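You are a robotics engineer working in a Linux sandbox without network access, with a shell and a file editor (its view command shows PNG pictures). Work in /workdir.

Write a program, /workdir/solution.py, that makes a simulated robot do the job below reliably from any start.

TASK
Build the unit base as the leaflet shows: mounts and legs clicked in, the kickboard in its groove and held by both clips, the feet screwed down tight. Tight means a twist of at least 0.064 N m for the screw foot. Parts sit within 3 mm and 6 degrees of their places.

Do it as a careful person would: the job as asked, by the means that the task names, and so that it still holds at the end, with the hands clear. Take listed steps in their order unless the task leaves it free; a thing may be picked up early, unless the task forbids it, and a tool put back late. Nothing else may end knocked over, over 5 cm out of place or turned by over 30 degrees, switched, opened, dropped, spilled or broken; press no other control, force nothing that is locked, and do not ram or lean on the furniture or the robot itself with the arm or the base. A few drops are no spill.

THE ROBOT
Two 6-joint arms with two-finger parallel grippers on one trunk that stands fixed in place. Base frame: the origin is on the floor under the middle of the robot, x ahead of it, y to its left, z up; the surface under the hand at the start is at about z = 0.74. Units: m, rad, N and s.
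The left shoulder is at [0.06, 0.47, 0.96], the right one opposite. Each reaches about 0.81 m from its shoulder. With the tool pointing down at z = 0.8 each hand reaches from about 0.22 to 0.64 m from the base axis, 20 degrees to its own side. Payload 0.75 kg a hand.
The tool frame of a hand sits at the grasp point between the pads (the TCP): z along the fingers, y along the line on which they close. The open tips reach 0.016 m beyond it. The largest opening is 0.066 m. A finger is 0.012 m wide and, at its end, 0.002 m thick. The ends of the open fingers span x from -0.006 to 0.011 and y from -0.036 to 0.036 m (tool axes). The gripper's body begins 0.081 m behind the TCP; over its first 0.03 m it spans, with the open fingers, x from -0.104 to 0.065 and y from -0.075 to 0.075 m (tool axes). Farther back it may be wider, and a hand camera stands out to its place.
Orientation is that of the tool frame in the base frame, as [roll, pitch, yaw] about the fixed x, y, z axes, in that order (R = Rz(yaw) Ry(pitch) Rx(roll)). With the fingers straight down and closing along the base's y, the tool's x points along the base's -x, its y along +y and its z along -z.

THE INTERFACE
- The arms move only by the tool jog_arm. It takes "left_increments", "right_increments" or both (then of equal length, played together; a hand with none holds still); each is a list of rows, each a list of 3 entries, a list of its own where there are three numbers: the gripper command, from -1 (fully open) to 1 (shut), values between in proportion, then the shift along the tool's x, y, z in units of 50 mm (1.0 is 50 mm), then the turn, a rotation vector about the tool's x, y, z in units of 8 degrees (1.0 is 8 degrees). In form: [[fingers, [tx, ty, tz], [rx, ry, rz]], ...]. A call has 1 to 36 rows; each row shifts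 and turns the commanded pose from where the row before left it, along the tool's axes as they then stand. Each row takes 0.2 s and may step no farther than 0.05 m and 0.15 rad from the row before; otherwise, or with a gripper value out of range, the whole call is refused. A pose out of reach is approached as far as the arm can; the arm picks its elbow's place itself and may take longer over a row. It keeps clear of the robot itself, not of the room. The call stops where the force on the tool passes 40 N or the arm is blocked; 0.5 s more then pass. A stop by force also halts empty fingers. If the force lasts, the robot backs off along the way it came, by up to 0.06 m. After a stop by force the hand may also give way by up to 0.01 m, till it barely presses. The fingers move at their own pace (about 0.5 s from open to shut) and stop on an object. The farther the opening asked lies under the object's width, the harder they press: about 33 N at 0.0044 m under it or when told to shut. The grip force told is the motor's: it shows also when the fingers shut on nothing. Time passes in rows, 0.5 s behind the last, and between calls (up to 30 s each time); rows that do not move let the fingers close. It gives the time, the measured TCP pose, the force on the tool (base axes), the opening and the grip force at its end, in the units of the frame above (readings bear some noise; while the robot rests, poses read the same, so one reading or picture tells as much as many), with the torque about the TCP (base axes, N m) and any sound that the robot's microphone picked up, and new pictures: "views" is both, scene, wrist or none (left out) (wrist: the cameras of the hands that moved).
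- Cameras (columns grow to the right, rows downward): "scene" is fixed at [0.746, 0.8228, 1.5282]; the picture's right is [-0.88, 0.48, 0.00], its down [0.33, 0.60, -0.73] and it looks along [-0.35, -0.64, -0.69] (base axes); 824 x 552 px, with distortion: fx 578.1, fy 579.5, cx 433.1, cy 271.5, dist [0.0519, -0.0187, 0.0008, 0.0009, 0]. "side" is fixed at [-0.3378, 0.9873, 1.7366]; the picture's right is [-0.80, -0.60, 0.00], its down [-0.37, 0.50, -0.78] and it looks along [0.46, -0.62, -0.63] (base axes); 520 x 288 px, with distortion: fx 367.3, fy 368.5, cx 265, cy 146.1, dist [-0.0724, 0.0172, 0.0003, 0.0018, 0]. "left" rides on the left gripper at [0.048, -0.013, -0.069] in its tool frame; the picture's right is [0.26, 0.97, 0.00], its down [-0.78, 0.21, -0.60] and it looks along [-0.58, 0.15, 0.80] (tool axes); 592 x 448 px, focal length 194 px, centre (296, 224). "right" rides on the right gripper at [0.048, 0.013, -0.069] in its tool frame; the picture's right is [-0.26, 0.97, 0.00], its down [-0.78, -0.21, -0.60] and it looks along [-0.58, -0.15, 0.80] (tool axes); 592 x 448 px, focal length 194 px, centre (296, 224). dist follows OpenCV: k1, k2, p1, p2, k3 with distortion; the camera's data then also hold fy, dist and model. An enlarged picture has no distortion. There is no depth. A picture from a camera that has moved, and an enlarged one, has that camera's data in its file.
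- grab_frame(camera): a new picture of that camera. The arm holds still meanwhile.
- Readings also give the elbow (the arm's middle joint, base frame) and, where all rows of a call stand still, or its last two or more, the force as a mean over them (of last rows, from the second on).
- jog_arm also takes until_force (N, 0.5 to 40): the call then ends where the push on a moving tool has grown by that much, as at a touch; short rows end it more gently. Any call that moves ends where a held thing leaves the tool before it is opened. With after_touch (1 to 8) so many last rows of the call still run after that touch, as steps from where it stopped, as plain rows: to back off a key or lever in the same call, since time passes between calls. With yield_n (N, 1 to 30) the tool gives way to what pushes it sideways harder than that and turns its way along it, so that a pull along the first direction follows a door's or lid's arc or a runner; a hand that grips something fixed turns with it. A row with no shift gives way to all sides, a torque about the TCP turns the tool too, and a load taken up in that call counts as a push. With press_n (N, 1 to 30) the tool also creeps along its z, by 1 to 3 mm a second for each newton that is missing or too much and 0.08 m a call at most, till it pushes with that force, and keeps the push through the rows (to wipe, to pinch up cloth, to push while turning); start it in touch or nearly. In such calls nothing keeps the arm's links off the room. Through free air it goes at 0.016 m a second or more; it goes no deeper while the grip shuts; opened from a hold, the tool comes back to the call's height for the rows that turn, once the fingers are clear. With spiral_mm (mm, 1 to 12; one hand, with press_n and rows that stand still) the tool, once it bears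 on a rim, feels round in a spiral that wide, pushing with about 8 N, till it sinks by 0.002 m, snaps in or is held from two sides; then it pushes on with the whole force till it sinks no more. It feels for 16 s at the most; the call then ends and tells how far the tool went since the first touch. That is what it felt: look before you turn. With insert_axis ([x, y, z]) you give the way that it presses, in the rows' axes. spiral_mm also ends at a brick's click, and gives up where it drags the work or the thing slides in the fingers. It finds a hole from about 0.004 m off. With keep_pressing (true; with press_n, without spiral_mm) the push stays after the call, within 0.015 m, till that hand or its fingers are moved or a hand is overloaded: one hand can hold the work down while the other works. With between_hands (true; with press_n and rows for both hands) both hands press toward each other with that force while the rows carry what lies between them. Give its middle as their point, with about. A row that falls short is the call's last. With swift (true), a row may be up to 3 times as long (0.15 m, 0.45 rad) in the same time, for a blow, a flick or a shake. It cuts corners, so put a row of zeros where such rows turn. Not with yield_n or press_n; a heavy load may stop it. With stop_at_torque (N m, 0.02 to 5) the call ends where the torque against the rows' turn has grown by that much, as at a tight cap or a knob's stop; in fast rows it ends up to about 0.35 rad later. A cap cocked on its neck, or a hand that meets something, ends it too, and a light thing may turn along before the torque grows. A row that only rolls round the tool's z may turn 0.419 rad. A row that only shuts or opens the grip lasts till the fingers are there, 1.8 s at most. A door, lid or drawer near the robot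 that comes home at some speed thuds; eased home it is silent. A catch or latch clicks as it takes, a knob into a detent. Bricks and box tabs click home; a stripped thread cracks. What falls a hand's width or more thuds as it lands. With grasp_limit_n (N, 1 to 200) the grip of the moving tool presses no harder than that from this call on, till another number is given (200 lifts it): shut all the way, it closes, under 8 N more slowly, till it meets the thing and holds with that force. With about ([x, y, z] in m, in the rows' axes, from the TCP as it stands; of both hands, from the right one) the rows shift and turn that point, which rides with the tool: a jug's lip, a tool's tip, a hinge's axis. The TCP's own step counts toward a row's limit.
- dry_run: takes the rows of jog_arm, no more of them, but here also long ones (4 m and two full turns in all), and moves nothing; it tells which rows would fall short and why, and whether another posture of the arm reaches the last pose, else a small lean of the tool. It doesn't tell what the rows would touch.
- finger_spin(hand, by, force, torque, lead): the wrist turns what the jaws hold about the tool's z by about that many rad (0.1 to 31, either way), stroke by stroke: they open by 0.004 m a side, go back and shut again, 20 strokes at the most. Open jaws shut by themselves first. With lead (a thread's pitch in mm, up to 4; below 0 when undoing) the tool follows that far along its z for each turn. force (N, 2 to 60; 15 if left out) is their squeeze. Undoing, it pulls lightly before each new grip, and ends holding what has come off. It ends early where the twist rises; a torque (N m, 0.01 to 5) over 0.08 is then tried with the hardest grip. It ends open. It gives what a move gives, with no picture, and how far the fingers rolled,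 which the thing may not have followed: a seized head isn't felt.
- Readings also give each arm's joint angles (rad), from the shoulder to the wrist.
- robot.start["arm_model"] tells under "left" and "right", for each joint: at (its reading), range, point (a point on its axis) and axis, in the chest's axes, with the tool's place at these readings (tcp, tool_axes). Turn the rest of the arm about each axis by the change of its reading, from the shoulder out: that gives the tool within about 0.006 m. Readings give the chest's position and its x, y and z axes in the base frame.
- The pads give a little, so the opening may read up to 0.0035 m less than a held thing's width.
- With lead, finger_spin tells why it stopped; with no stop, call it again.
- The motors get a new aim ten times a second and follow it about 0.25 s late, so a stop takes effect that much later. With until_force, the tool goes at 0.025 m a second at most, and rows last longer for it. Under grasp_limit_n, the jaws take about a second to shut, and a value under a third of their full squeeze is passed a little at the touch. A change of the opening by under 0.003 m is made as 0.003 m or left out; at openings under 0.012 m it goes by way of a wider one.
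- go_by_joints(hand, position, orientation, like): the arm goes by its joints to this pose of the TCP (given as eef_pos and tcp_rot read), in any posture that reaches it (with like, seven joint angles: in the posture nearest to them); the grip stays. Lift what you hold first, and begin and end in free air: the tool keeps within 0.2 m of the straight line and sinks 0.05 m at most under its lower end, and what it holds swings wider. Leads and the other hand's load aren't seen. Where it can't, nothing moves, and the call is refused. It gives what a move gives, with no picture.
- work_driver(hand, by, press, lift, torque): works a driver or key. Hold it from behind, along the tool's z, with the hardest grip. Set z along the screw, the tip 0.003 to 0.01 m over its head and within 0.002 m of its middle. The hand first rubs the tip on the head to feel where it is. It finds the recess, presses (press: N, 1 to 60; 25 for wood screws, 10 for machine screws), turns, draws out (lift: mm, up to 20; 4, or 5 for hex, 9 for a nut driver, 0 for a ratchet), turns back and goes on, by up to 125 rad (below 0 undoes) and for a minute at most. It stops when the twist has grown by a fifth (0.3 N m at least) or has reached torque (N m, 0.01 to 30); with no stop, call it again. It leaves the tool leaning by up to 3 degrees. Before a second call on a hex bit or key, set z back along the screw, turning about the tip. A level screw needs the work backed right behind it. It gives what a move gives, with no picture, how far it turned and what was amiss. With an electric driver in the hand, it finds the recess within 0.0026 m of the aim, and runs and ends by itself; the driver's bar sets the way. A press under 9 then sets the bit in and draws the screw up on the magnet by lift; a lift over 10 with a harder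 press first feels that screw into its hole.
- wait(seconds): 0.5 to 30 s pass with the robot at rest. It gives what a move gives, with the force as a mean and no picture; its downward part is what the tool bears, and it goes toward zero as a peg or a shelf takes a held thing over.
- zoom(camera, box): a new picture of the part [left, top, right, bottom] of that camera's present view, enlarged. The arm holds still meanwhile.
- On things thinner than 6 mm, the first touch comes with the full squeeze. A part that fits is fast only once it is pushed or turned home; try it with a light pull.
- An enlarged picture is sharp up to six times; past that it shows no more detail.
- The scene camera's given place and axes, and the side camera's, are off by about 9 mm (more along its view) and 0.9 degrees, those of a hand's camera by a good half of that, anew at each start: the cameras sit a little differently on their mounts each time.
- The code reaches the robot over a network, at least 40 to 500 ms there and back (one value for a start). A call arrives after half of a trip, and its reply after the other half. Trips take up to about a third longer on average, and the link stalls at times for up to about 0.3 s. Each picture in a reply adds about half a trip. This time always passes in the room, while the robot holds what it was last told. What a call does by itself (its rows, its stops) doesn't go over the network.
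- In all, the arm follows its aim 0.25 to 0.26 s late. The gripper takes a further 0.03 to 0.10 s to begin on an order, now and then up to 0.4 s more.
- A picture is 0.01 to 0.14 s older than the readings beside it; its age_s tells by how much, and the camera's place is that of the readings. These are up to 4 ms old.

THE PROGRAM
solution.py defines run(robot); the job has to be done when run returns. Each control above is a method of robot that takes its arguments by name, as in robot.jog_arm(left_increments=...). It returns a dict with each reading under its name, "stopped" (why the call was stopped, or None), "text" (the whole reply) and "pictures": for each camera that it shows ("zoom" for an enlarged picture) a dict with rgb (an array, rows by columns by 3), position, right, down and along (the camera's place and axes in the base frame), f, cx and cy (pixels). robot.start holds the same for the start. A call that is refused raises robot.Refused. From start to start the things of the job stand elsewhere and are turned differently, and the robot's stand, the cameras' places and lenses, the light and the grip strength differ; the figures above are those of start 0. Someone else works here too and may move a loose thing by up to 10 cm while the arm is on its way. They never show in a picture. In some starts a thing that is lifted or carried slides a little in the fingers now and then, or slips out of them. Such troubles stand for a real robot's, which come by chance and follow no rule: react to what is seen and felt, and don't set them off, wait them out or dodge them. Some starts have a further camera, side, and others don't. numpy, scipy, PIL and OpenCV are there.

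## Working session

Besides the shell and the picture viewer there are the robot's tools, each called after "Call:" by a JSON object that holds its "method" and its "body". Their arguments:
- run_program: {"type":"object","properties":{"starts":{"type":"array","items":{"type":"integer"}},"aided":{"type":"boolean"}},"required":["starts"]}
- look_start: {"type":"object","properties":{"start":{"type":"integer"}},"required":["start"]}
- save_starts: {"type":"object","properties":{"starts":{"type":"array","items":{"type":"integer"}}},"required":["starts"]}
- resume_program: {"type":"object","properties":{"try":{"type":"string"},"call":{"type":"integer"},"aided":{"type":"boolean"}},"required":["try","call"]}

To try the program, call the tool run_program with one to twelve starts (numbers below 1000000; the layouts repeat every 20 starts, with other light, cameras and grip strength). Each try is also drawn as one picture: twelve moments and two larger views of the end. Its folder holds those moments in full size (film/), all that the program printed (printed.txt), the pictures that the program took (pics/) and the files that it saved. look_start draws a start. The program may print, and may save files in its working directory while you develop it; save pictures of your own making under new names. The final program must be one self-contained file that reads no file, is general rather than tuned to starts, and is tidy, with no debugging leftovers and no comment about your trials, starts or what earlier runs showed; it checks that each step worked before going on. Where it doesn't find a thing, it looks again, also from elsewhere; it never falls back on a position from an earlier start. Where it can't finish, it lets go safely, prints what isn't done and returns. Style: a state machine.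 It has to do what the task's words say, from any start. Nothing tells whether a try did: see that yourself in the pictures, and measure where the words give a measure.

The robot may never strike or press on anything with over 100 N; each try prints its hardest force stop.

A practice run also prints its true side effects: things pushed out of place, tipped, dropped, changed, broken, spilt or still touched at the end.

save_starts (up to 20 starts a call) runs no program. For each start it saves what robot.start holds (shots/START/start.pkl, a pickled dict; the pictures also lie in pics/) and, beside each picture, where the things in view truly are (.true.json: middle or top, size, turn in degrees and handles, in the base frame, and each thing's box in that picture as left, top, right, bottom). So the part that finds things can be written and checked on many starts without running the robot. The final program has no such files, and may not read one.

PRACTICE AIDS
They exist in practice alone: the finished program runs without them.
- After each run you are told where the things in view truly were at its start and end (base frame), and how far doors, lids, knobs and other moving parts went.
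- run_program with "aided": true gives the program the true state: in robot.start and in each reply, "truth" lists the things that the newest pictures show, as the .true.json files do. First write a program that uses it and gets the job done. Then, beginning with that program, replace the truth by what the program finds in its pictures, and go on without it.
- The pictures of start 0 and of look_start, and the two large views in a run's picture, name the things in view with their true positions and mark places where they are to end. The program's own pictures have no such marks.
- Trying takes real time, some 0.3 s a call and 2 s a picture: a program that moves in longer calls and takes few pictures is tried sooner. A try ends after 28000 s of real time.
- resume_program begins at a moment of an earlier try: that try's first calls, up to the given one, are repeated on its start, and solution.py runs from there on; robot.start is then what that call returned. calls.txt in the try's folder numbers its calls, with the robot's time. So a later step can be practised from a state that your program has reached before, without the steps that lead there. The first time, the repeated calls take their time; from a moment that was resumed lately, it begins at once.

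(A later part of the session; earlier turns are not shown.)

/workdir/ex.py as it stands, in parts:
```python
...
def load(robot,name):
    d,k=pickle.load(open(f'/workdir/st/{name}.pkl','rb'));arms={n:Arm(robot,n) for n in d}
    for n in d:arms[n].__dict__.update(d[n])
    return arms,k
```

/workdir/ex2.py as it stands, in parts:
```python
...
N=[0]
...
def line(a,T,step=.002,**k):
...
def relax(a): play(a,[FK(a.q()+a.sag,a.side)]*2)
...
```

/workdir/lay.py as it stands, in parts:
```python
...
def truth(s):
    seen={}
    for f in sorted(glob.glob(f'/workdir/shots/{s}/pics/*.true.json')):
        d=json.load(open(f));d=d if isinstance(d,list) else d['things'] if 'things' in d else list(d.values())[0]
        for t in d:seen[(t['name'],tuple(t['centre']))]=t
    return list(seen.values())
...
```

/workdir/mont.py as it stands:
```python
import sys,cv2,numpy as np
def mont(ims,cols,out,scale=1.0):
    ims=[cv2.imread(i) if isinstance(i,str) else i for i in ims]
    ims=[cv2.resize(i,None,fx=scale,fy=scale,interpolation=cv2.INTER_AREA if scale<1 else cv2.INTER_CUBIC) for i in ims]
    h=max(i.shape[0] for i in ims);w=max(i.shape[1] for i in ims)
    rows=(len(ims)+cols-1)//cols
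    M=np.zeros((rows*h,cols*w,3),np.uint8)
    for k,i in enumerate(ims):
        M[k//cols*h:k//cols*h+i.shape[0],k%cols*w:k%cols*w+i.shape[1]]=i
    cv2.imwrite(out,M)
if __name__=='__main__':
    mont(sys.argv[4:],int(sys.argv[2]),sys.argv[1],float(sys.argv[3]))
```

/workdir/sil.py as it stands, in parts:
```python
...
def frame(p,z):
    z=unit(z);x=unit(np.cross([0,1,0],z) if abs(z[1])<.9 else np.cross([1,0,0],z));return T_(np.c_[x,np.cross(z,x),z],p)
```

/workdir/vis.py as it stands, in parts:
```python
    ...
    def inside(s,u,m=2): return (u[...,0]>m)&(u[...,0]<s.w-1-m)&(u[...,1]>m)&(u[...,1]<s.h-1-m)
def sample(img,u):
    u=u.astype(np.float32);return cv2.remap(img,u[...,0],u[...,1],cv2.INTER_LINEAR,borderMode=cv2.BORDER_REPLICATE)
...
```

```bash
mkdir -p /workdir/src /workdir/old; cd /workdir; mv t?.py lib0.py fits.pkl he.pkl old/ 2>/dev/null
cat > src/a_head.py <<'E'
"""Builds the unit base: mounts, legs, kickboard, clips and feet, in the leaflet's order.

The program is a state machine (class Builder). It calibrates both arms on the floor board,
finds the parts with the hand cameras, and brings each part to its seat, by way of the board
where one grasp cannot do it. Poses are 4 x 4 matrices in the base frame; units are m, rad, N.
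"""
import itertools
from dataclasses import dataclass

import cv2
import numpy as np
from numpy.linalg import inv, norm
from scipy import ndimage
from scipy.optimize import least_squares
from scipy.spatial.transform import Rotation


class Trouble(Exception):
    """A step did not work out; the robot has to let go and look again."""


# ---------------------------------------------------------------------------------- geometry

X, Y, Z = np.eye(3)


def at(x=0.0, y=0.0, z=0.0):
    """A translation, or an array of them."""
    p = np.stack(np.broadcast_arrays(x, y, z), -1)
    pose = np.zeros(p.shape[:-1] + (4, 4)) + np.eye(4)
    pose[..., :3, 3] = p
    return pose


def about(axis, angle):
    """A turn about a coordinate axis, or an array of them."""
    pose = np.zeros(np.shape(angle) + (4, 4)) + np.eye(4)
    i, j = (axis + 1) % 3, (axis + 2) % 3
    pose[..., i, i] = pose[..., j, j] = np.cos(angle)
    pose[..., j, i] = np.sin(angle)
    pose[..., i, j] = -np.sin(angle)
    return pose


def rx(angle):
    return about(0, angle)


def ry(angle):
    return about(1, angle)


def rz(angle):
    return about(2, angle)


def pose_of(step):
    """The pose for a shift and a rotation vector."""
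    pose = at(*step[:3])
    pose[:3, :3] = Rotation.from_rotvec(step[3:6]).as_matrix()
    return pose


def step_of(pose):
    """The shift and the rotation vector of a pose."""
    return np.r_[pose[:3, 3], Rotation.from_matrix(pose[:3, :3]).as_rotvec()]


def place(pose, points):
    """Points (n x 3) carried by a pose or by an array of poses."""
    return np.asarray(points) @ pose[..., :3, :3].swapaxes(-1, -2) + pose[..., None, :3, 3]


def spot(pose, point=(0.0, 0.0, 0.0)):
    """One point carried by a pose or by an array of poses."""
    return place(pose, [point])[..., 0, :]


def unit(v):
    return v / np.maximum(norm(v, axis=-1, keepdims=True), 1e-12)


def yaw_of(pose):
    return np.arctan2(pose[1, 0], pose[0, 0])


def tilt_of(pose):
    return np.arccos(np.clip(pose[..., 2, 2], -1, 1))


def straight(start, end, stride):
    """Poses on the straight way between two poses, without the first."""
    step = step_of(inv(start) @ end)
    count = int(max(norm(step[:3]), 0.2 * norm(step[3:])) / stride) + 1
    return np.array([start @ pose_of(step * k / count) for k in range(1, count + 1)])


def lattice(*axes):
    """All combinations of the values along each axis, one in each row."""
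    return np.array(list(itertools.product(*axes)), float)
E
cat > src/b_parts.py <<'E'


# ------------------------------------------------------------------------------------- parts

TABLE = 0.74
FLOOR_HALF = np.array([0.15, 0.14])
FLOOR_THICKNESS = 0.018
GROOVE = (-0.1208, -0.1033)
HOLES = lattice((-0.1, 0.1), (-0.068, 0.09))
HOLE_RADIUS = 0.0075
PAD = (0.003, 0.0, 0.006)


def lathe(*rings):
    """Corners of a convex turned shape, from (radius, height) pairs in mm."""
    angle = np.arange(48) * np.pi / 24
    return np.concatenate([np.c_[r * np.cos(angle), r * np.sin(angle), np.full(48, z)]
                           for r, z in rings]) / 1000


def block(xs, ys, zs):
    """Corners of a box, from its limits in mm."""
    return lattice(xs, ys, zs) / 1000


@dataclass(eq=False)
class Kind:
    """A kind of part. Its frame lies at the end that goes down, with z along its axis."""
    name: str
    colour: str
    pieces: list        # convex pieces that make up its shape
    grip_height: float  # where along z the pads take it
    grip_width: float
    opening: float      # how far the jaws open to take it
    entry: float        # how far it goes down from the rim of its seat
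    round: bool = True

    def __post_init__(self):
        self.corners = np.concatenate(self.pieces)
        self.middle = np.array([0.0, 0.0, self.corners[:, 2].max() / 2])


RAILS = [block((x - 13, x + 13), (8, 16), (45, 82)) for x in (-100, 100)]
FLOOR_BLOCK = block((-150, 150), (-140, 140), (-18, 0))
MOUNT = Kind('mount', 'black', [lathe((7, 0), (7, 10)), lathe((28, 10.5), (28, 14), (27, 15)),
                                lathe((20.5, 15), (20.5, 35))], 0.028, 0.041, 0.060, 0.0105)
LEG = Kind('leg', 'black', [lathe((15, 0), (16, 1), (16, 20)), lathe((18, 20), (18, 52)),
                            lathe((16, 52), (16, 84), (15, 85))], 0.069, 0.032, 0.052, 0.020)
KICKBOARD = Kind('kickboard', 'green', [block((x, x + 30), (-8, 8), (0, 88))
                                        for x in range(-150, 150, 30)],
                 0.068, 0.016, 0.036, 0.005, round=False)
CLIP = Kind('clip', 'orange', [lathe((20.5, 0), (20.5, 16)), block((-3, 3), (-33, -19), (0, 16)),
                               block((-8.7, 8.7), (-35, -32), (0, 16))],
            0.0125, 0.041, 0.058, 0.033, round=False)
FOOT = Kind('foot', 'grey', [lathe((9, 0), (10.3, 2), (10.3, 20)), lathe((24.8, 20), (24.8, 36))],
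            0.029, 0.0495, 0.066, 0.0085)
KINDS = (MOUNT, LEG, KICKBOARD, CLIP, FOOT)
FOOT_TIGHT = 0.0695
FOOT_PITCH = 0.004


@dataclass(eq=False)
class Part:
    """A loose part and where it was last seen."""
    kind: Kind
    pose: np.ndarray
    failures: int = 0


@dataclass(eq=False)
class Seat:
    """A place for a part, in the frame of the floor board's upper face."""
    kind: Kind
    local: np.ndarray
    filled: bool = False
    done: bool = False


def make_seats():
    """All seats, in the order of the leaflet's steps."""
    return ([Seat(MOUNT, at(x, y, -0.0105)) for x, y in HOLES]
            + [Seat(LEG, at(x, y, 0.0045)) for x, y in HOLES]
            + [Seat(KICKBOARD, at(0.0, np.mean(GROOVE), -0.005))]
            + [Seat(CLIP, at(x, y, 0.0565)) for x, y in HOLES if y < 0]
            + [Seat(FOOT, at(x, y, 0.081)) for x, y in HOLES])
E
cat > src/c_arm.py <<'E'


# -------------------------------------------------------------------------------------- arms

UPPER_ARM, BEND = np.hypot(0.3, 0.05955), np.arctan2(0.05955, 0.3)
FOREARM, HAND = 0.3, 0.1997
FULL_OPENING = 0.066
JOINT_LOW = np.array([-2.0, -0.9, 0.50, -2.0, 0.28, -2.9])
JOINT_HIGH = np.array([2.0, 1.19, 2.75, 2.0, 2.08, 2.9])
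STIFFNESS = np.array([100.0, 300.0, 300.0, 50.0, 100.0, 50.0])
RUN_UP = np.array([0.02, 0.035, 0.028, 0.02, 0.02, 0.02])


class Arm:
    """One soft arm. Its commands make up for sag, joint friction and the force it exerts."""

    def __init__(self, robot, side):
        self.robot, self.side = robot, side
        self.sign = 1 if side == 'left' else -1
        self.shoulder = np.array([0.06, 0.47 * self.sign, 0.96])
        self.reply = robot.start
        self.offsets = np.zeros(6)
        self.eye = self.nominal_eye = self._nominal_eye()
        self.white = np.ones(3)
        self.sag = np.array([0.0, -0.015, -0.007, 0.0, 0.0, 0.0])
        self.slack = np.array([0.005, 0.012, 0.007, 0.003, 0.003, 0.004])
        self.bearing = np.zeros(6)
        self.force = np.zeros(3)
        self.opening = FULL_OPENING
        self.sounds = []
        self.command = self._read_pose()
        self.goal = self.joints()
        self.anchored = False

    def _nominal_eye(self):
        along = unit(np.array([-0.577, 0.1527 * self.sign, 0.8023]))
        right = unit(np.array([0.256 * self.sign, 0.9667, 0.0]))
        eye = at(0.0475, -0.0126 * self.sign, -0.0689)
        eye[:3, :3] = Rotation.from_matrix(np.c_[right, np.cross(along, right), along]).as_matrix()
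        return eye

    # Kinematics

    def elbow(self, q):
        return (at(*self.shoulder) @ rz(q[..., 0]) @ ry(q[..., 1] + BEND) @ at(z=UPPER_ARM)
                @ ry(q[..., 2] - BEND - np.pi / 2))

    def forward(self, q):
        return (self.elbow(q) @ at(FOREARM) @ rx(q[..., 3]) @ ry(q[..., 4]) @ rx(q[..., 5])
                @ at(HAND) @ ry(np.pi / 2))

    def jacobian(self, q):
        tool = self.forward(q)
        steps = [step_of(inv(tool) @ moved) for moved in self.forward(q + 1e-5 * np.eye(6))]
        return np.kron(np.eye(2), tool[:3, :3]) @ np.transpose(steps) / 1e-5

    def tool_at(self, q):
        """Where the tool truly is when the joints read q."""
        return self.forward(q + self.offsets)

    def joints_for(self, tool):
        """The joint readings that bring the tool to a pose, or to each of many."""
        wrist = tool[..., :3, 3] - HAND * tool[..., :3, 2] - self.shoulder
        out, up = norm(wrist[..., :2], axis=-1), wrist[..., 2]
        span = np.hypot(out, up)
        cosine = (UPPER_ARM ** 2 + span ** 2 - FOREARM ** 2) / (2 * UPPER_ARM * span)
        raised = np.arctan2(out, up) - np.arccos(np.clip(cosine, -1, 1))
        pitch = np.arctan2(UPPER_ARM * np.cos(raised) - up, out - UPPER_ARM * np.sin(raised))
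        heading = np.arctan2(wrist[..., 1], wrist[..., 0])
        rest = ry(-pitch) @ rz(-heading) @ tool @ ry(-np.pi / 2)
        return np.stack([heading, raised - BEND, pitch + np.pi / 2 - raised + BEND,
                         np.arctan2(rest[..., 1, 0], -rest[..., 2, 0]),
                         np.arccos(np.clip(rest[..., 0, 0], -1, 1)),
                         np.arctan2(rest[..., 0, 1], rest[..., 0, 2])], -1) - self.offsets

    @staticmethod
    def strain(q):
        """A cost for postures near full stretch or a straight wrist; infinite out of range."""
        cost = (6 * np.maximum(0.9 - q[..., 2], 0) ** 2 + 6 * np.maximum(0.6 - q[..., 4], 0) ** 2
                + 0.1 * q[..., 3] ** 2 + 0.02 * q[..., 5] ** 2)
        return np.where(((q >= JOINT_LOW) & (q <= JOINT_HIGH)).all(-1), cost, np.inf)

    def facing(self, point, lean=0.0, sway=0.0, roll=0.0):
        """A tool pose at a point: fingers down, then leaning outward, sideways, and rolled."""
        heading = np.arctan2(*(point - self.shoulder)[1::-1])
        return at(*point) @ rz(heading) @ ry(np.pi - lean) @ rx(sway) @ rz(roll)

    # Readings

    def read(self, name):
        return np.array(self.reply[f'{self.side}_{name}'])

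    def _read_pose(self):
        turn = Rotation.from_euler('xyz', self.read('tcp_rot')).as_rotvec()
        return pose_of(np.r_[self.read('eef_pos'), turn])

    def joints(self):
        """The joint readings, refined by the finer reading of the tool's pose."""
        q = np.delete(self.read('joint angles'), 2)
        q[[0, 3, 5]] *= -self.sign
        tool = self.forward(q)
        miss = np.kron(np.eye(2), tool[:3, :3]) @ step_of(inv(tool) @ self._read_pose())
        weight = np.diag([1, 1, 1, 0.3, 0.3, 0.3])
        slope = weight @ self.jacobian(q)
        return q + np.linalg.solve(slope.T @ slope + 0.01 * np.eye(6), slope.T @ weight @ miss)

    def tool(self):
        return self.tool_at(self.joints())

    def holds(self, width):
        return abs(self.read('width') + 0.001 - width) < 0.0035

    # Commands

    def _take(self, reply):
        self.reply = reply
        self.sounds += [line for line in reply['text'].splitlines() if line.startswith('heard')]
        if reply['stopped']:
            self.command, self.goal = self._read_pose(), self.joints()
            self.force, self.anchored = np.zeros(3), False
            raise Trouble(f'{self.side} arm: {reply["stopped"]}')

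    def _play(self, commands, **options):
        """Sends joint commands, one row each, or more where the step is long."""
        grip, rows = 1 - 2 * self.opening / FULL_OPENING, []
        for target in self.forward(np.array(commands)):
            for pose in straight(self.command, target, 0.029):
                step = step_of(inv(self.command) @ pose)
                rows.append([grip, (step[:3] / 0.05).tolist(), (np.degrees(step[3:]) / 8).tolist()])
                self.command = pose
        for first in range(0, len(rows), 36):
            self._take(self.robot.jog_arm(**{f'{self.side}_increments': rows[first:first + 36]},
                                          **options))

    def _torque(self, q, force):
        slope = self.jacobian(q + self.offsets)
        lever = self.tool_at(q)[:3, :3] @ PAD
        return slope.T @ np.r_[force, np.cross(lever, force)]

    def _aim(self, q):
        """The command under which the joints come to rest at q."""
        give = self._torque(q, self.force) / STIFFNESS if self.force.any() else 0.0
        return q + self.sag + self.slack * self.bearing + give

    def anchor(self):
        """Makes the commanded pose known again; the hand has to be in free air."""
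        if not self.anchored:
            self.goal, self.bearing = self.joints(), np.zeros(6)
            self.command = self.forward(self._aim(self.goal))
            turn = Rotation.from_matrix(self.command[:3, :3]).as_euler('xyz')
            try:
                self._take(self.robot.go_by_joints(
                    hand=self.side, position=spot(self.command).tolist(), orientation=turn.tolist(),
                    like=self.read('joint angles').tolist()))
                self.anchored = True
            except self.robot.Refused:
                self.command = self._read_pose()

    def follow(self, path):
        """Moves along joint positions, taking up the slack of each joint that turns back."""
        commands = []
        for q in path:
            before = self.bearing
            self.bearing = np.clip(before + (q - self.goal) / 0.001, -1, 1)
            if abs(self.bearing - before).max() > 0.9:
                commands.append(self._aim(self.goal) - 0.15 * self.slack * self.bearing)
            commands.append(self._aim(q))
            self.goal = q
        self._play(commands)

    def slide(self, tool, stride=0.004):
        """Moves the tool straight to a pose."""
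        path = self.joints_for(straight(self.tool_at(self.goal), tool, stride))
        if ((path < JOINT_LOW - 0.13) | (path > JOINT_HIGH + 0.13)).any():
            raise Trouble(f'{self.side} arm: out of reach')
        self.follow(path)

    def settle(self, tool, onward, tolerance, point=PAD):
        """Comes to a pose from the side that suits the next move, till a point is right."""
        self.goal = self.joints_for(tool)
        if ((self.goal < JOINT_LOW - 0.1) | (self.goal > JOINT_HIGH + 0.1)).any():
            self.goal = self.joints()
            raise Trouble(f'{self.side} arm: out of reach')
        ahead = self.joints_for(at(*(0.01 * onward)) @ tool)
        self.bearing = np.where(ahead >= self.goal, 1.0, -1.0)
        for gain in (1.0, 0.8, 0.6, 0.6, 0.6, 0.6, 0.6, 0.0):
            aim = self._aim(self.goal)
            self._play([aim - k * self.bearing * RUN_UP for k in (1.2, 1, 0.5, 0.25, 0.1, 0)])
            miss = spot(tool, point) - spot(self.tool(), point)
            if norm(miss - 0.6 * (miss @ onward) * onward) < tolerance:
                return
            if norm(miss) > 0.03:
                break
            self.sag = self.sag + gain * (self.goal - self.joints())
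        if norm(miss) > 0.006:
            self.anchored = False
            raise Trouble(f'{self.side} arm: does not come to its aim')

    def push(self, force):
        """Exerts a force from where the tool now is; a force of zero lets it relax."""
        self.goal, self.force = self.joints(), np.array(force, float)
        self.bearing = np.tanh(self._torque(self.goal, self.force) / STIFFNESS / 0.002)
        self._play([self._aim(self.goal)] * 3)

    def rest(self):
        self._play([self._aim(self.goal)])

    def set_jaws(self, opening, limit=200):
        self.opening = opening
        self._play([self._aim(self.goal)], grasp_limit_n=limit)
        self.rest()

    def measure_play(self):
        """Swings all joints a little to find their sag and the slack that friction leaves."""
        way, lags = np.array([1, 1, -1, 1, 1, 1]), []
        for start, end in ((0, 0.04), (0.04, 0)) * 3:
            commands = [self.goal + self.sag + k * way for k in np.linspace(start, end, 6)[1:]]
            self._play(commands)
            lags.append(commands[-1] - self.joints())
        forth, back = np.mean(lags[2::2], 0), np.mean(lags[1::2], 0)
        self.slack = np.clip((forth - back) / 2 * way, 0.002, 0.02)
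        self.sag, self.bearing = (forth + back) / 2, -way
E
cat > src/d_space.py <<'E'


# -------------------------------------------------------------------------------- free space

CELL = 0.0025
GRID_LOW, GRID_SHAPE = np.array([-0.1, -0.9]), (440, 720)
GRID = GRID_LOW + CELL * np.stack(np.indices(GRID_SHAPE), -1)


def fill_hull(image, points, value=1):
    """Paints the convex hull of (column, row) points."""
    corners = np.round(np.clip(points, -8000, 8000) * 16).astype(np.int32)
    cv2.fillConvexPoly(image, cv2.convexHull(corners), value, shift=4)
    return image


def grown(image, radius):
    size = 2 * int(round(radius)) + 1
    return cv2.dilate(image, cv2.getStructuringElement(cv2.MORPH_ELLIPSE, (size, size)))


def footprint(points):
    """The grid cells under the convex hull of some points."""
    cells = (points[:, 1::-1] - GRID_LOW[::-1]) / CELL
    return fill_hull(np.zeros(GRID_SHAPE, np.uint8), cells) > 0


def bare_ground():
    """Heights of the table and of the robot's own stand."""
    heights = np.full(GRID_SHAPE, TABLE, np.float32)
    heights[GRID[..., 0] < 0.175] = 0.835
    heights[np.hypot(GRID[..., 0] - 0.06, abs(GRID[..., 1]) - 0.47) < 0.075] = 1.0
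    return heights


def finger_points(opening):
    """Points on the two fingers, in the tool frame."""
    points = []
    for back in (0, 4, 9, 15, 22, 31, 42, 55, 70):
        half, thick = 5 + 0.29 * back, 2.5 + 0.48 * back
        points += [(3 + x * half, side * (500 * opening + y * thick), 15.5 - back)
                   for x in (-1, 0, 1) for y in (0, 1) for side in (-1, 1)]
    return np.array(points) / 1000


BODY_POINTS = np.concatenate([
    block(np.linspace(-104, 65, 9), np.linspace(-75, 75, 8), [-81]),
    block((-104, -20, 65), (-75, 0, 75), [-111]),
    block((35, 55, 72), (-35, 0, 35), [-56]),
    block((-45, 45), (-45, 45), (-160, -230))])


class Space:
    """A height map of all that the hand, the forearm and a carried part have to stay above."""

    def __init__(self, ground, solids):
        self.heights = ground.copy()
        for points in solids:
            under = footprint(points)
            self.heights[under] = np.maximum(self.heights[under], points[:, 2].max())
        self.maps = {margin: grown(self.heights, margin / 1000 / CELL) for margin in (2, 7, 12, 25)}

    def gap(self, points, margin):
        """The least height of points over all that lies within a margin (mm) beside them."""
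        cells = np.round((points[..., :2] - GRID_LOW) / CELL).astype(int)
        cells = np.clip(cells, 0, np.array(GRID_SHAPE) - 1)
        return (points[..., 2] - self.maps[margin][cells[..., 0], cells[..., 1]]).min(-1)

    @staticmethod
    def _body(arm, q):
        forearm = place(arm.elbow(q + arm.offsets), block(np.linspace(60, 300, 7), (-30, 30), [0]))
        return np.concatenate([place(arm.tool_at(q), BODY_POINTS), forearm - 0.045 * Z], -2)

    def crowding(self, arm, q, opening):
        """A cost for postures that come close to things; infinite where they would touch."""
        fingers, body = place(arm.tool_at(q), finger_points(opening)), self._body(arm, q)
        cost = (0.6 * (self.gap(fingers, 7) < 0) + 0.15 * (self.gap(fingers, 12) < 0)
                + np.clip(1 - self.gap(body, 25) / 0.02, 0, 1))
        return np.where((self.gap(fingers, 2) > 0) & (self.gap(body, 12) > 0.004), cost, np.inf)

    def headroom(self, arm, q, load, margin):
        """The least height over things along a path, for the arm and for what it carries."""
        hand = np.concatenate([finger_points(arm.opening or 0.05), load])
        return min(self.gap(place(arm.tool_at(q), hand), margin).min(),
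                   self.gap(self._body(arm, q), margin).min())

    @staticmethod
    def _climb(arm, q, height):
        """The path from a posture up to a height, drawn in as far as the reach asks."""
        tool = arm.tool_at(q)
        inward = unit((arm.shoulder - spot(tool)) * [1, 1, 0])
        rise = max(height - tool[2, 3], 0)
        for pull in (0.0, 0.01, 0.02, 0.04, 0.06, 0.09, 0.12, -0.03, -0.06):
            top = at(*(rise * Z + pull * inward)) @ tool
            if np.isfinite(arm.strain(arm.joints_for(top))):
                path = np.vstack([q, arm.joints_for(straight(tool, top, 0.012))])
                if abs(np.diff(path, axis=0)).max() < 0.4:
                    return path
        return q[None]

    def route(self, arm, goal, load):
        """Three legs to a posture: up, across at the lowest clear height, and down."""
        best, best_room = None, -np.inf
        for height in np.arange(0.80, 1.13, 0.02):
            up, down = self._climb(arm, arm.goal, height), self._climb(arm, goal, height)[::-1]
            probe = arm.forward(np.linspace(up[-1], down[0], 20))
            length = sum(max(norm(step[:3]), 0.22 * norm(step[3:]))
                         for step in map(step_of, inv(probe[:-1]) @ probe[1:]))
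            across = np.linspace(up[-1], down[0], int(length / 0.012) + 2)
            room = min(self.headroom(arm, across, load, 25) - 0.025,
                       self.headroom(arm, np.vstack([up, down]), load, 2) + 0.004)
            if room > best_room + 0.002:
                best, best_room = (up, across, down), room
            if room >= 0:
                break
        return best
E
cat > build.py <<'E'
import glob,sys
src=''.join(open(f).read() for f in sorted(glob.glob('/workdir/src/*.py')))
open('/workdir/prog.py','w').write(src)
if 'final' in sys.argv: open('/workdir/solution.py','w').write(src)
E
python3 build.py; python3 - <<'E'
from prog import *
import pickle,kin
class R:pass
r=R();r.start=pickle.load(open('shots/0/start.pkl','rb'))
for s in('left','right'):
    a=Arm(r,s);q=a.joints();print(q,kin.q6(r.start,s),abs(a.forward(q)-a._read_pose()).max(),a.joints_for(a.forward(q))-q)
    print(abs(a.jacobian(q)-kin.fk(q,s,True)[2]).max(), a.joints_for(a.facing(np.array([.4,.2*a.sign,.9]),.3,.2,.5)))
E
```

```text
[-9.20785548e-01  3.67422929e-01  1.18338139e+00 -6.45392051e-04
  1.61337721e+00 -9.16982279e-01] [-0.92   0.367  1.183 -0.002  1.614 -0.916] 0.0002504441048608048 [ 0.00000000e+00 -2.22044605e-16  8.88178420e-16  1.81061763e-17
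 -6.66133815e-16 -1.11022302e-16]
1.8264508723220274e-06 [-0.56610681  0.21052796  1.89915375 -0.32953603  0.78154966  0.84120846]
[ 6.68114471e-01 -3.97140080e-02  1.63782697e+00 -9.74246058e-04
  1.56263523e+00  6.72573883e-01] [ 0.668 -0.038  1.637  0.     1.564  0.672] 0.0003766756270721216 [ 0.00000000e+00  6.24500451e-17 -2.22044605e-16  2.81892565e-18
  2.22044605e-16  0.00000000e+00]
1.3494272438629995e-06 [ 0.77618086  0.21052796  1.89915375 -0.32953603  0.78154966  0.84120846]
```

```bash
cd /workdir; cat > src/e_view.py <<'E'


# ---------------------------------------------------------------------------------- pictures

FINGER = np.array([(-2, 0, 15.5), (8, 0, 15.5), (-2, 2.5, 15.5), (8, 2.5, 15.5), (-22, 0, -55),
                   (28.5, 0, -55), (-22, 36, -55), (28.5, 36, -55), (-30, 0, -75), (-30, 45, -75),
                   (10, 0, -75), (10, 45, -75)]) / 1000
WRIST_SIZE, WRIST_FOCUS = np.array([592, 448]), 194.5


def sample(image, pixels):
    pixels = np.atleast_3d(pixels.astype(np.float32)) if pixels.ndim > 2 else pixels[None]
    values = cv2.remap(image, pixels.astype(np.float32), None, cv2.INTER_LINEAR,
                       borderMode=cv2.BORDER_REPLICATE)
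    return values


def soft(x):
    """A smooth step from 0 to 1 around x = 0."""
    return 0.5 + 0.5 * np.tanh(x / 2)


class View:
    """A picture from a hand camera, with the posture in which it was taken."""

    def __init__(self, picture, arm):
        self.arm, self.q, self.width = arm, arm.joints(), float(arm.read('width'))
        self.rgb = picture['rgb'].astype(np.float32)
        self.f, self.centre = picture['f'], np.array([picture['cx'], picture['cy']]) - 0.5
        self.size = np.array(self.rgb.shape[1::-1])
        self.update()

    def update(self):
        """Takes over the arm's present calibration."""
        self.camera = self.arm.tool_at(self.q) @ self.arm.eye
        self.to_camera = inv(self.camera)
        self.classes = None
        hidden = self.blank()
        for side in (1, -1):
            finger = (FINGER + [0, self.width / 2, 0]) * [1, side, 1]
            fill_hull(hidden, self._pixels(place(inv(self.arm.eye), finger)))
        hidden[max(int(self.centre[1] + 0.72 * self.f), 0):] = 1
        self.hidden = grown(hidden, 1 + 0.012 * self.f)

    def blank(self):
        return np.zeros(self.rgb.shape[:2], np.uint8)

    def _pixels(self, seen):
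        return self.centre + self.f * seen[..., :2] / np.maximum(seen[..., 2:], 1e-3)

    def pixels(self, points):
        return self._pixels(place(self.to_camera, points))

    def depth(self, points):
        return place(self.to_camera, points)[..., 2]

    def shows(self, points, hidden):
        """Which points lie in the picture and are not hidden."""
        pixels = self.pixels(points)
        inside = ((pixels > 3) & (pixels < self.size - 4)).all(-1) & (self.depth(points) > 0.02)
        cells = np.clip(np.round(pixels), 0, self.size - 1).astype(int)
        return inside & (hidden[cells[..., 1], cells[..., 0]] == 0)

    def cover(self, solids):
        """The pixels that convex solids cover."""
        image = self.blank()
        for points in solids:
            ahead = points[self.depth(points) > 0.01]
            if len(ahead) > 2:
                fill_hull(image, self.pixels(ahead))
        return image

    def likeness(self, colour):
        """How much each pixel looks like a colour, from 0 to 1."""
        if self.classes is None:
            self.classes = colour_classes(self)
        return self.classes[colour]


def colour_classes(view):
    rgb = cv2.GaussianBlur(view.rgb, (0, 0), 0.8) / view.arm.white + 8
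    red, green, blue = np.moveaxis(np.log(rgb), -1, 0)
    bright = red - np.percentile(red[view.hidden == 0], 75)
    warm = red - blue
    classes = {'black': soft((-0.5 - bright) / 0.1) * soft((0.25 - warm) / 0.05),
               'grey': soft((bright + 1.2) / 0.13) * soft((0.15 - warm) / 0.05),
               'orange': soft((warm - 0.75) / 0.08),
               'green': soft((green - red - 0.05) / 0.02)}
    return {name: image.astype(np.float32) for name, image in classes.items()}


def peak_along(offsets, slope, score):
    """For each row, the place of the best-scoring local maximum of slope, and its score."""
    peaks = np.zeros(slope.shape, bool)
    peaks[:, 2:-2] = (slope[:, 2:-2] >= slope[:, 1:-3]) & (slope[:, 2:-2] > slope[:, 3:-1])
    score = np.where(peaks, score, 0) * np.exp(-0.5 * (offsets / (offsets[-1] - 3)) ** 2)
    rows, best = np.arange(len(slope)), np.clip(score.argmax(1), 1, len(offsets) - 2)
    before, top, after = (slope[rows, best + k] for k in (-1, 0, 1))
    between = 0.5 * (before - after) / np.minimum(before - 2 * top + after, -1e-6)
    return offsets[best] + np.clip(between, -1, 1) * (offsets[1] - offsets[0]), score[rows, best]


def across(pixels, normals, reach):
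    """Offsets along the normals of edge pixels, and the pixels there."""
    offsets = np.arange(-reach - 4, reach + 4.01, 0.5 if reach < 12 else 1.0)
    return offsets, pixels[:, None] + offsets[:, None] * normals[:, None]


def slope_along(image, offsets, line):
    stride = offsets[1] - offsets[0]
    return np.gradient(cv2.GaussianBlur(sample(image, line), (7, 1), 0.6 / stride), stride, axis=1)


class FloorEdges:
    """The rim, the groove and the holes of the floor board's white upper face."""

    pivot = np.zeros(3)

    def __init__(self):
        x, y = FLOOR_HALF
        loops = [np.array([(-x, low), (x, low), (x, high), (-x, high)])
                 for low, high in ((GROOVE[1], y), (-y, GROOVE[0]))]
        angle = -np.arange(14) * np.pi / 7
        loops += [hole + HOLE_RADIUS * np.c_[np.cos(angle), np.sin(angle)] for hole in HOLES]
        points, ways = [], []
        for loop in loops:
            for start, end in zip(loop, np.roll(loop, -1, 0)):
                count = max(int(norm(end - start) / 0.004), 1)
                points += [start + (end - start) * (k + 0.5) / count for k in range(count)]
                ways += [unit(end - start)] * count
        self.points, self.ways = (np.pad(rows, ((0, 0), (0, 1))) for rows in (points, ways))

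    def outline(self, view, pose, hidden):
        shown = view.shows(place(pose, self.points), hidden)
        points = self.points[shown]
        pixels = view.pixels(place(pose, points))
        way = unit(view.pixels(place(pose, points + 1e-4 * self.ways[shown])) - pixels)
        return points, pixels, way[:, ::-1] * [-1, 1]

    @staticmethod
    def search(view, pixels, normals, reach, hidden):
        blue = np.ascontiguousarray(view.rgb[..., 2])
        offsets, line = across(pixels, normals, reach)
        slope = -slope_along(blue, offsets, line)
        inner, outer = (sample(blue, line + k * normals[:, None]) for k in (-2.5, 2.5))
        white = np.percentile(inner.max(1), 70)
        fits = (inner > 0.55 * white) & (outer < 0.8 * inner) & (sample(hidden, line) == 0)
        shift, score = peak_along(offsets, slope, slope * fits)
        return shift, score > 0.03 * white


class PartEdges:
    """The silhouette of a part against whatever has another colour."""

    def __init__(self, kind):
        self.kind, self.pivot = kind, np.array([0.0, 0.0, kind.grip_height])

    def outline(self, view, pose, hidden):
        points, normals = [np.zeros((0, 3))], [np.zeros((0, 2))]
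        for piece in self.kind.pieces:
            depth, pixels = view.depth(place(pose, piece)), view.pixels(place(pose, piece))
            if depth.min() < 0.012:
                continue
            hull = cv2.convexHull(pixels.astype(np.float32), returnPoints=False)[:, 0]
            start, end = hull, np.roll(hull, -1)
            sides = pixels[end] - pixels[start]
            run = np.r_[0, np.cumsum(norm(sides, axis=1))]
            marks = np.arange(0, run[-1], np.clip(run[-1] / 80, 2, 5))
            side = np.searchsorted(run, marks, 'right') - 1
            share = (marks - run[side]) / np.diff(run)[side]
            start, end = start[side], end[side]
            share = share * depth[start] / (share * depth[start] + (1 - share) * depth[end])
            points.append(piece[start] + share[:, None] * (piece[end] - piece[start]))
            normals.append(unit(sides[side])[:, ::-1] * [1, -1])
        points, normals = np.concatenate(points), np.concatenate(normals)
        pixels = view.pixels(place(pose, points))
        body = view.cover(place(pose, piece) for piece in self.kind.pieces)
        beyond = np.clip(np.round(pixels + 2.5 * normals), 0, view.size - 1).astype(int)
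        keep = view.shows(place(pose, points), hidden) & (body[beyond[:, 1], beyond[:, 0]] == 0)
        return points[keep], pixels[keep], normals[keep]

    def search(self, view, pixels, normals, reach, hidden):
        offsets, line = across(pixels, normals, reach)
        slope = norm(slope_along(view.rgb, offsets, line), axis=2)
        likeness = view.likeness(self.kind.colour)
        inner, outer = (sample(likeness, line + k * normals[:, None]) for k in (-2.5, 2.5))
        score = np.sqrt(slope) * inner * (1.15 - outer) * (sample(hidden, line) == 0)
        shift, score = peak_along(offsets, slope, score)
        return shift, score > 0.25


@dataclass
class Fit:
    pose: np.ndarray
    matched: int = 0
    share: float = 0.0


def fit_edges(model, views, guess, spread, reaches, masks=None):
    """Moves a model from a guess till its edges lie on those in the pictures.

    spread: how far off the guess may be, in its own axes. reaches: how far (mm) edges are
    sought in each round. masks: the pixels to leave out, for each view.
    """
    pivot, prior = at(*model.pivot), 1 / np.asarray(spread) ** 2
    nudges = pivot @ np.array([pose_of(step) for step in 1e-5 * np.eye(6)]) @ inv(pivot)
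    pose = guess
    for reach in reaches:
        pairs, expected = [], 0
        for view, hidden in zip(views, masks or [view.hidden for view in views]):
            points, pixels, normals = model.outline(view, pose, hidden)
            if len(points) > 4:
                scale = 1000 * view.depth(place(pose, points)) / view.f
                shift, found = model.search(view, pixels, normals,
                                            max(2.0, round(reach / np.median(scale))), hidden)
                targets = pixels + shift[:, None] * normals
                pairs.append((view, points[found], targets[found], normals[found], scale[found]))
                expected += len(points)
        if sum(len(pair[1]) for pair in pairs) < 12:
            return Fit(guess)

        def misses(poses):
            return np.concatenate([((targets - view.pixels(place(poses, points))) * normals).sum(-1)
                                   * scale for view, points, targets, normals, scale in pairs], -1)

        pixel, bloom = np.concatenate([pair[4] for pair in pairs]), 0.0
        for power in (1, 1, 2, 2):
            miss = misses(pose)
            slope = np.vstack([(miss - misses(pose @ nudges)) / 1e-5, pixel])
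            miss = miss - bloom * pixel
            weight = (1 + (miss / np.maximum(reach / 3, 0.7 * pixel)) ** 2) ** -power
            weight *= min(1, 60 / len(miss)) / (0.12 + 0.25 * pixel + 0.03 * reach) ** 2
            stiff = np.r_[prior, 1 / 0.25 ** 2]
            strayed = np.r_[step_of(inv(guess @ pivot) @ pose @ pivot), bloom]
            step = np.linalg.solve(slope * weight @ slope.T + np.diag(stiff),
                                   slope * weight @ miss - stiff * strayed)
            pose, bloom = pose @ pivot @ pose_of(step) @ inv(pivot), bloom + step[6]
    matched = int((abs(misses(pose) - bloom * pixel) < 0.35 + 0.6 * pixel).sum())
    return Fit(pose, matched, matched / expected)


FLOOR_EDGES = FloorEdges()
FLOOR_TOP = TABLE + FLOOR_THICKNESS
FREE = [0.03] * 3 + [0.1] * 3


def seen_from_above(view, image, height, stride=2):
    """An image laid on the level plane at a height, and which cells of it the view shows."""
    cells = GRID[::stride, ::stride]
    points = np.dstack([cells, np.full(cells.shape[:2], height)])
    return sample(image, view.pixels(points)), view.shows(points, view.hidden)


def fit_floor_widely(view, guesses):
    fits = [fit_edges(FLOOR_EDGES, [view], guess, FREE, (36, 24, 15, 9, 6, 4, 3))
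            for guess in guesses]
    return max(fits, key=lambda fit: fit.matched)


def find_floor(view):
    """Looks for the floor board anywhere in a view."""
    blue = np.ascontiguousarray(view.rgb[..., 2])
    level, shown = seen_from_above(view, blue, FLOOR_TOP)
    white = np.clip((level / np.percentile(level[shown], 98) - 0.65) / 0.1, -1, 1) * shown
    cells = 2 * CELL * (np.stack(np.indices((101, 101)), -1) - 50)
    peaks = []
    for yaw in np.radians(np.arange(0, 90, 7.5)):
        outside = abs(cells @ rz(yaw)[:2, :2]).max(-1) - FLOOR_HALF.mean()
        stamp = np.where(outside < 0, 1.0, -1.5 * (outside < 0.03))
        score = cv2.filter2D(white.astype(np.float32), -1, stamp, borderType=cv2.BORDER_CONSTANT)
        row, column = np.unravel_index(score.argmax(), score.shape)
        peaks.append((score.max(), yaw, *GRID[2 * row, 2 * column]))
    return fit_floor_widely(view, [at(x, y, FLOOR_TOP) @ rz(yaw + quarter * np.pi / 2)
                                   for _, yaw, x, y in sorted(peaks)[-2:] for quarter in range(4)])


def calibrate(arms, sightings, floor):
    """Finds joint offsets, camera mounts and the floor's pose from (view, floor in camera) pairs.

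    Returns the floor's pose and how far (mm) each sighting lies from it.
    """
    spread = np.tile([0.015] * 3 + [0.05] * 3 + [0.006] * 3 + [0.005] * 3, len(arms))
    level = at(*floor[:2, 3], FLOOR_TOP) @ rz(yaw_of(floor))

    def adopt(x):
        for arm, own in zip(arms, x[4:].reshape(-1, 12)):
            arm.offsets, arm.eye = own[:6], arm.nominal_eye @ pose_of(own[6:])
        return level @ at(*x[:3]) @ rz(x[3])

    def misses(x):
        pose = adopt(x)
        steps = [step_of(inv(view.arm.tool_at(view.q) @ view.arm.eye @ seen) @ pose)
                 for view, seen in sightings]
        return np.r_[np.ravel(steps / np.array([0.0005] * 3 + [0.002] * 3)),
                     x[:4] / [0.05, 0.05, 0.004, 0.1], x[4:] / spread]

    result = least_squares(misses, np.zeros(4 + len(spread)), loss='soft_l1', x_scale=0.01)
    return adopt(result.x), norm(result.fun[:6 * len(sightings)].reshape(-1, 6), axis=1) / 2
E
python3 - <<'E'
s=open('/workdir/src/e_view.py').read()
a=s.index("def sample(");b=s.index("def soft(")
s=s[:a]+'''def sample(image, pixels):
    """The image at a two-dimensional array of (column, row) places."""
    return cv2.remap(image, pixels.astype(np.float32), None, cv2.INTER_LINEAR,
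                     borderMode=cv2.BORDER_REPLICATE)


'''+s[b:]
open('/workdir/src/e_view.py','w').write(s)
E
python3 build.py; cat > tst.py <<'E'
from prog import *
import pickle,time,lay
np.set_printoptions(precision=2,suppress=True,linewidth=170)
class R:pass
def start(s):
    r=R();r.start=pickle.load(open(f'/workdir/shots/{s}/start.pkl','rb'));return r
def draw(v,model,T,im=None,col=(0,255,0),hidden=None):
    if im is None:
        im=np.ascontiguousarray(255*(v.rgb[:,:,::-1]/255)**.8).astype(np.uint8);cv2.drawContours(im,cv2.findContours(v.hidden if hidden is None else hidden,1,1)[0],-1,(255,100,0),1)
    if model is not None:
        for u in model.outline(v,T,v.hidden if hidden is None else hidden)[1]:cv2.circle(im,tuple(np.round(u).astype(int)),1,col,-1)
    return im
E
python3 - <<'E'
from tst import *
import mont
ims=[]
for s in range(20):
    r=start(s);b=[t for t in lay.truth(s) if t['name']=='unit floor'][0];o=[]
    for side in('left','right'):
        a=Arm(r,side);v=View(r.start['pictures'][side],a);t=time.time();f=find_floor(v)
        o.append('%s n%d %.2f d(%d,%d) yaw %d %.1fs'%(side,f.matched,f.share,*((f.pose[:2,3]-b['centre'][:2])*1e3),(np.degrees(yaw_of(f.pose))-b['yaw']+180)%360-180,time.time()-t))
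        if s in(0,1,10):ims.append(draw(v,FLOOR_EDGES,f.pose))
    print(s,*o,sep=' | ')
mont.mont(ims,3,'v/a.jpg',.8)
E
```

```text
0 | left n424 1.00 d(-6,2) yaw -4 0.2s | right n193 0.99 d(37,-8) yaw -4 0.1s
1 | left n406 1.00 d(-1,8) yaw -2 0.2s | right n118 0.40 d(45,-5) yaw 88 0.1s
2 | left n389 1.00 d(11,-4) yaw -2 0.2s | right n224 1.00 d(-7,-8) yaw 2 0.1s
3 | left n439 1.00 d(12,8) yaw 0 0.2s | right n106 0.98 d(-11,-5) yaw 2 0.1s
4 | left n396 0.99 d(-3,8) yaw 0 0.2s | right n132 0.42 d(-38,98) yaw 97 0.1s
5 | left n440 1.00 d(13,4) yaw 1 0.2s | right n182 0.58 d(204,-789) yaw 22 0.1s
6 | left n402 0.99 d(1,-3) yaw -1 0.2s | right n96 0.83 d(31,63) yaw -79 0.1s
7 | left n412 0.98 d(4,10) yaw -1 0.2s | right n245 1.00 d(10,-2) yaw 0 0.1s
8 | left n446 0.98 d(-18,-24) yaw -1 0.2s | right n164 1.00 d(17,-34) yaw 0 0.1s
9 | left n432 1.00 d(-15,-8) yaw 1 0.2s | right n241 0.96 d(0,-8) yaw 0 0.1s
10 | left n391 0.98 d(11,-2) yaw 3 0.2s | right n34 0.10 d(44,-152) yaw -121 0.1s
11 | left n429 0.97 d(12,8) yaw 0 0.2s | right n176 1.00 d(3,4) yaw 2 0.1s
12 | left n446 0.99 d(-20,-16) yaw 0 0.2s | right n116 0.34 d(-37,13) yaw 75 0.1s
13 | left n417 0.98 d(2,13) yaw -1 0.2s | right n85 0.99 d(17,11) yaw -3 0.1s
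14 | left n442 0.98 d(9,-3) yaw 0 0.2s | right n246 0.98 d(15,-20) yaw 0 0.1s
15 | left n422 1.00 d(0,13) yaw 1 0.1s | right n114 0.39 d(71,4) yaw 83 0.1s
16 | left n417 1.00 d(19,-6) yaw 4 0.2s | right n163 0.42 d(-8,-29) yaw 99 0.1s
17 | left n99 0.20 d(476,707) yaw -61 0.1s | right n182 0.48 d(7,-6) yaw 28 0.1s
18 | left n97 0.20 d(414,670) yaw 14 0.1s | right n150 0.52 d(366,-47) yaw 90 0.1s
19 | left n410 0.99 d(11,3) yaw 0 0.2s | right n235 0.99 d(27,-18) yaw -3 0.1s
```

```bash
cd /workdir; cat > src/h_robot.py <<'E'


# ------------------------------------------------------------------------ moving and looking

TABLE_POINTS = lattice(np.arange(0.2, 0.82, 0.03), np.arange(-0.75, 0.76, 0.03), [TABLE + 0.02])
NOTHING = np.zeros((0, 3))


class Workplace:
    """The arms, what is known of the things on the table, and the ways to move and look."""

    def __init__(self, robot):
        self.robot = robot
        self.arms = [Arm(robot, 'left'), Arm(robot, 'right')]
        self.active = None
        self.random = np.random.default_rng(0)
        self.floor = None
        self.seats, self.parts = make_seats(), []
        self.ground = np.maximum(bare_ground(), np.where(GRID[..., 0] < 0.58, 0.86, 0.94))
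        self.ground = self.ground.astype(np.float32)

    def seat_pose(self, seat):
        pose = self.floor @ seat.local
        if seat.kind is FOOT and seat.done:
            pose = pose @ at(z=FOOT_TIGHT - seat.local[2, 3])
        return pose

    def things(self, without=()):
        """Kind and pose of each seated or loose part."""
        return ([(seat.kind, self.seat_pose(seat)) for seat in self.seats
                 if seat.filled and seat not in without]
                + [(part.kind, part.pose) for part in self.parts if part not in without])

    def space(self, without=()):
        solids = [] if self.floor is None else [place(self.floor, FLOOR_BLOCK)]
        for kind, pose in self.things(without):
            solids += solids_of(kind, pose)
        return Space(self.ground, solids)

    def travel(self, arm, goal, load=NOTHING):
        """Brings an arm to a posture, over everything, once the other arm has made room."""
        if self.active not in (arm, None):
            self.park(self.active)
        self.active = arm
        arm.force = np.zeros(3)
        up, across, down = self.space().route(arm, goal, load)
        if len(up) > 2:
            arm.follow(up[1:])
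        arm.anchor()
        arm.follow(np.vstack([across[::2], across[-1]]))
        if len(down) > 2:
            arm.follow(down[1:])

    def park(self, arm):
        self.active = arm
        self.travel(arm, arm.joints_for(arm.facing(np.array([0.36, 0.53 * arm.sign, 1.04]))))
        self.active = None

    def view(self, arm):
        return View(self.robot.grab_frame(camera=arm.side)['pictures'][arm.side], arm)

    def close_up(self, arm, points):
        """An enlarged picture of some points."""
        seen = place(inv(arm.tool() @ arm.eye), points)
        pixels = WRIST_SIZE / 2 + WRIST_FOCUS * seen[:, :2] / np.maximum(seen[:, 2:], 0.02)
        low, high = np.clip([pixels.min(0) - 18, pixels.max(0) + 18], 0, WRIST_SIZE)
        half = WRIST_SIZE / 2 * np.clip(((high - low) / WRIST_SIZE).max(), 0.2, 1)
        middle = np.clip((low + high) / 2, half, WRIST_SIZE - half)
        box = np.r_[middle - half, middle + half].tolist()
        return View(self.robot.zoom(camera=arm.side, box=box)['pictures']['zoom'], arm)

    def viewpoints(self, arm, targets, count, least=0.0):
        """Postures, unlike each other, from which the hand camera shows the targets."""
        draws = self.random.uniform([0.22, -0.08, 0.92, -0.4, -0.4, -1.7],
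                                    [0.66, 0.62, 1.06, 0.6, 0.4, 1.7], (900, 6))
        draws[:, 1] *= arm.sign
        postures = arm.joints_for(np.array([arm.facing(draw[:3], *draw[3:]) for draw in draws]))
        space, probe = self.space(), self.view(arm)
        postures = np.array([q for q in postures[arm.strain(postures) < 0.4]
                             if space.headroom(arm, q[None], NOTHING, 25) > 0.04])
        cameras = arm.tool_at(postures) @ arm.eye
        shown = np.array([probe.shows(place(probe.camera @ inv(camera), targets), probe.hidden)
                          for camera in cameras])
        distance = norm(targets - spot(cameras)[:, None], axis=2)
        worth = shown * np.minimum(0.36 / distance, 1) ** 3 * (shown.mean(1)[:, None] >= least)
        traits = np.c_[spot(cameras) / 0.25, postures[:, 3:] / 2.5]
        need, novelty, chosen = np.ones(len(targets)), np.ones(len(postures)), []
        for _ in range(count):
            best = (np.sqrt(worth @ need) * novelty).argmax()
            chosen.append(postures[best])
            need = need * (1 - 0.5 * worth[best])
            novelty = np.minimum(novelty, norm(traits - traits[best], axis=1))
        return sorted(chosen, key=lambda q: q[0] * arm.sign)

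    def views(self, arm, targets, count, least=0.0):
        """Goes to viewpoints one after the other and yields the picture from each."""
        if arm.opening < FULL_OPENING:
            arm.set_jaws(FULL_OPENING)
        for q in self.viewpoints(arm, targets, count, least):
            self.travel(arm, q)
            arm.rest()
            yield self.view(arm)
E
cat >> src/b_parts.py <<'E'


def solids_of(kind, pose):
    """The convex solids that a part takes up."""
    return [place(pose, piece) for piece in kind.pieces + (RAILS if kind is KICKBOARD else [])]
E
cat > src/k_builder.py <<'E'


# ------------------------------------------------------------------------- the state machine

def floor_is_sure(fit):
    return fit.matched >= 200 and fit.share >= 0.75


class Builder(Workplace):

    def make_ready(self):
        """Parks both arms and gets to know their joints."""
        for arm in self.arms:
            self.park(arm)
            arm.measure_play()
        return self.find_floor

    def find_floor(self):
        """Looks for the floor board, first in the middle of the table and then all over it."""
        for reach in (0.2, 0.35, 0.8):
            targets = TABLE_POINTS[norm(TABLE_POINTS[:, :2] - (0.43, 0), axis=1) < reach]
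            for arm in self.arms:
                for view in self.views(arm, targets, 3):
                    fit = find_floor(view)
                    if floor_is_sure(fit):
                        self.floor = at(*fit.pose[:2, 3], FLOOR_TOP) @ rz(yaw_of(fit.pose))
                        return self.calibrate
        raise Trouble('the floor board is not to be seen')

    def calibrate(self):
        """Views the floor board from many postures to learn where hands and cameras truly are."""
        sightings = []
        for arm in self.arms:
            first = len(sightings)
            for view in self.views(arm, place(self.floor, FLOOR_EDGES.points), 13, least=0.6):
                fit = fit_floor_widely(view, [self.floor])
                if not floor_is_sure(fit):
                    fit = find_floor(view)
                if floor_is_sure(fit):
                    sightings.append((view, view.to_camera @ fit.pose))
                    self.floor, misses = calibrate(self.arms, sightings, self.floor)
            if len(sightings) - first < 8:
                raise Trouble('too few clear views of the floor board')
        if np.percentile(misses, 85) > 2.5:
            raise Trouble('the views of the floor board disagree')
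        self.sightings, self.misses = sightings, misses
        return self.survey

    def survey(self):
        self.pictures = []
        for arm in self.arms[::-1]:
            self.pictures += self.views(arm, TABLE_POINTS[TABLE_POINTS[:, 1] * arm.sign > -0.1], 10)
        return None
E
python3 build.py; cat > solution.py <<'E'
import sys; sys.path.insert(0,'/workdir')
from prog import *
import pickle
def run(robot):
    b=Builder(robot);s=b.make_ready
    while s: s=s()
    d=dict(floor=b.floor,arms={a.side:{k:getattr(a,k) for k in('offsets','eye','sag','slack')} for a in b.arms},
      views=[dict(rgb=v.rgb.astype(np.uint8),q=v.q,width=v.width,f=v.f,centre=v.centre,side=v.arm.side,seen=t) for v,t in b.sightings+[(v,None) for v in b.pictures]])
    pickle.dump(d,open('survey.pkl','wb'))
    print(len(b.sightings),np.percentile(b.misses,[50,85,100]).round(2),(spot(b.floor)*1e3).round(1),np.degrees(yaw_of(b.floor)).round(1))
E
```

```text
(no output)
```

Call:
{"method": "run_program", "body": {"starts": [0]}}

```text
start 0: the program ran to its end; ended at 319 s after 168 calls; force stops 0; side effects: none; picture: runs/021_start0/film.png
truly, at the start (base frame, m): unit floor middle [0.391, 0.105, 0.749], turned -90.0 degrees; kickboard middle [0.398, 0.316, 0.789], turned 178.0 degrees; kickboard clip middle [0.386, 0.453, 0.748], turned -15.0 degrees; kickboard clip middle [0.259, 0.396, 0.748], turned 172.0 degrees; leg mount middle [0.365, 0.593, 0.757], turned 29.0 degrees; unit leg middle [0.261, -0.11, 0.758], turned -125.0 degrees; screw foot middle [0.609, -0.205, 0.758], turned 141.0 degrees; leg mount middle [0.478, 0.414, 0.764], turned -92.0 degrees; unit leg middle [0.366, -0.128, 0.782], turned -105.0 degrees; screw foot middle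 [0.519, -0.376, 0.758], turned 63.0 degrees; leg mount middle [0.567, 0.496, 0.764], turned -92.0 degrees; unit leg middle [0.467, -0.109, 0.758], turned -126.0 degrees; screw foot middle [0.301, -0.334, 0.758], turned -62.0 degrees; leg mount middle [0.564, 0.41, 0.764], turned -92.0 degrees; unit leg middle [0.586, -0.113, 0.758], turned 15.0 degrees; screw foot middle [0.294, -0.255, 0.758], turned -175.0 degrees
truly, at the end (base frame, m): unit floor middle [0.391, 0.105, 0.749], turned -90.0 degrees; kickboard middle [0.398, 0.316, 0.789], turned 178.0 degrees; kickboard clip middle [0.386, 0.453, 0.748], turned -15.0 degrees; kickboard clip middle [0.259, 0.396, 0.748], turned 172.0 degrees; leg mount middle [0.365, 0.593, 0.757], turned 29.0 degrees; unit leg middle [0.261, -0.11, 0.758], turned -125.0 degrees; screw foot middle [0.609, -0.205, 0.758], turned 141.0 degrees; leg mount middle [0.478, 0.414, 0.764], turned -92.0 degrees; unit leg middle [0.366, -0.128, 0.782], turned -105.0 degrees; screw foot middle [0.519, -0.376, 0.758], turned 63.0 degrees; leg mount middle [0.567, 0.496, 0.764], turned -92.0 degrees; unit leg middle [0.467, -0.109, 0.758], turned -126.0 degrees; screw foot middle [0.301, -0.334, 0.758], turned -62.0 degrees; leg mount middle [0.564, 0.41, 0.764], turned -92.0 degrees; unit leg middle [0.586, -0.113, 0.758], turned 15.0 degrees; screw foot middle [0.294, -0.255, 0.758], turned -175.0 degrees
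26 [0.94 1.43 3.04] [391.7 102.5 759.2] -90.2
```

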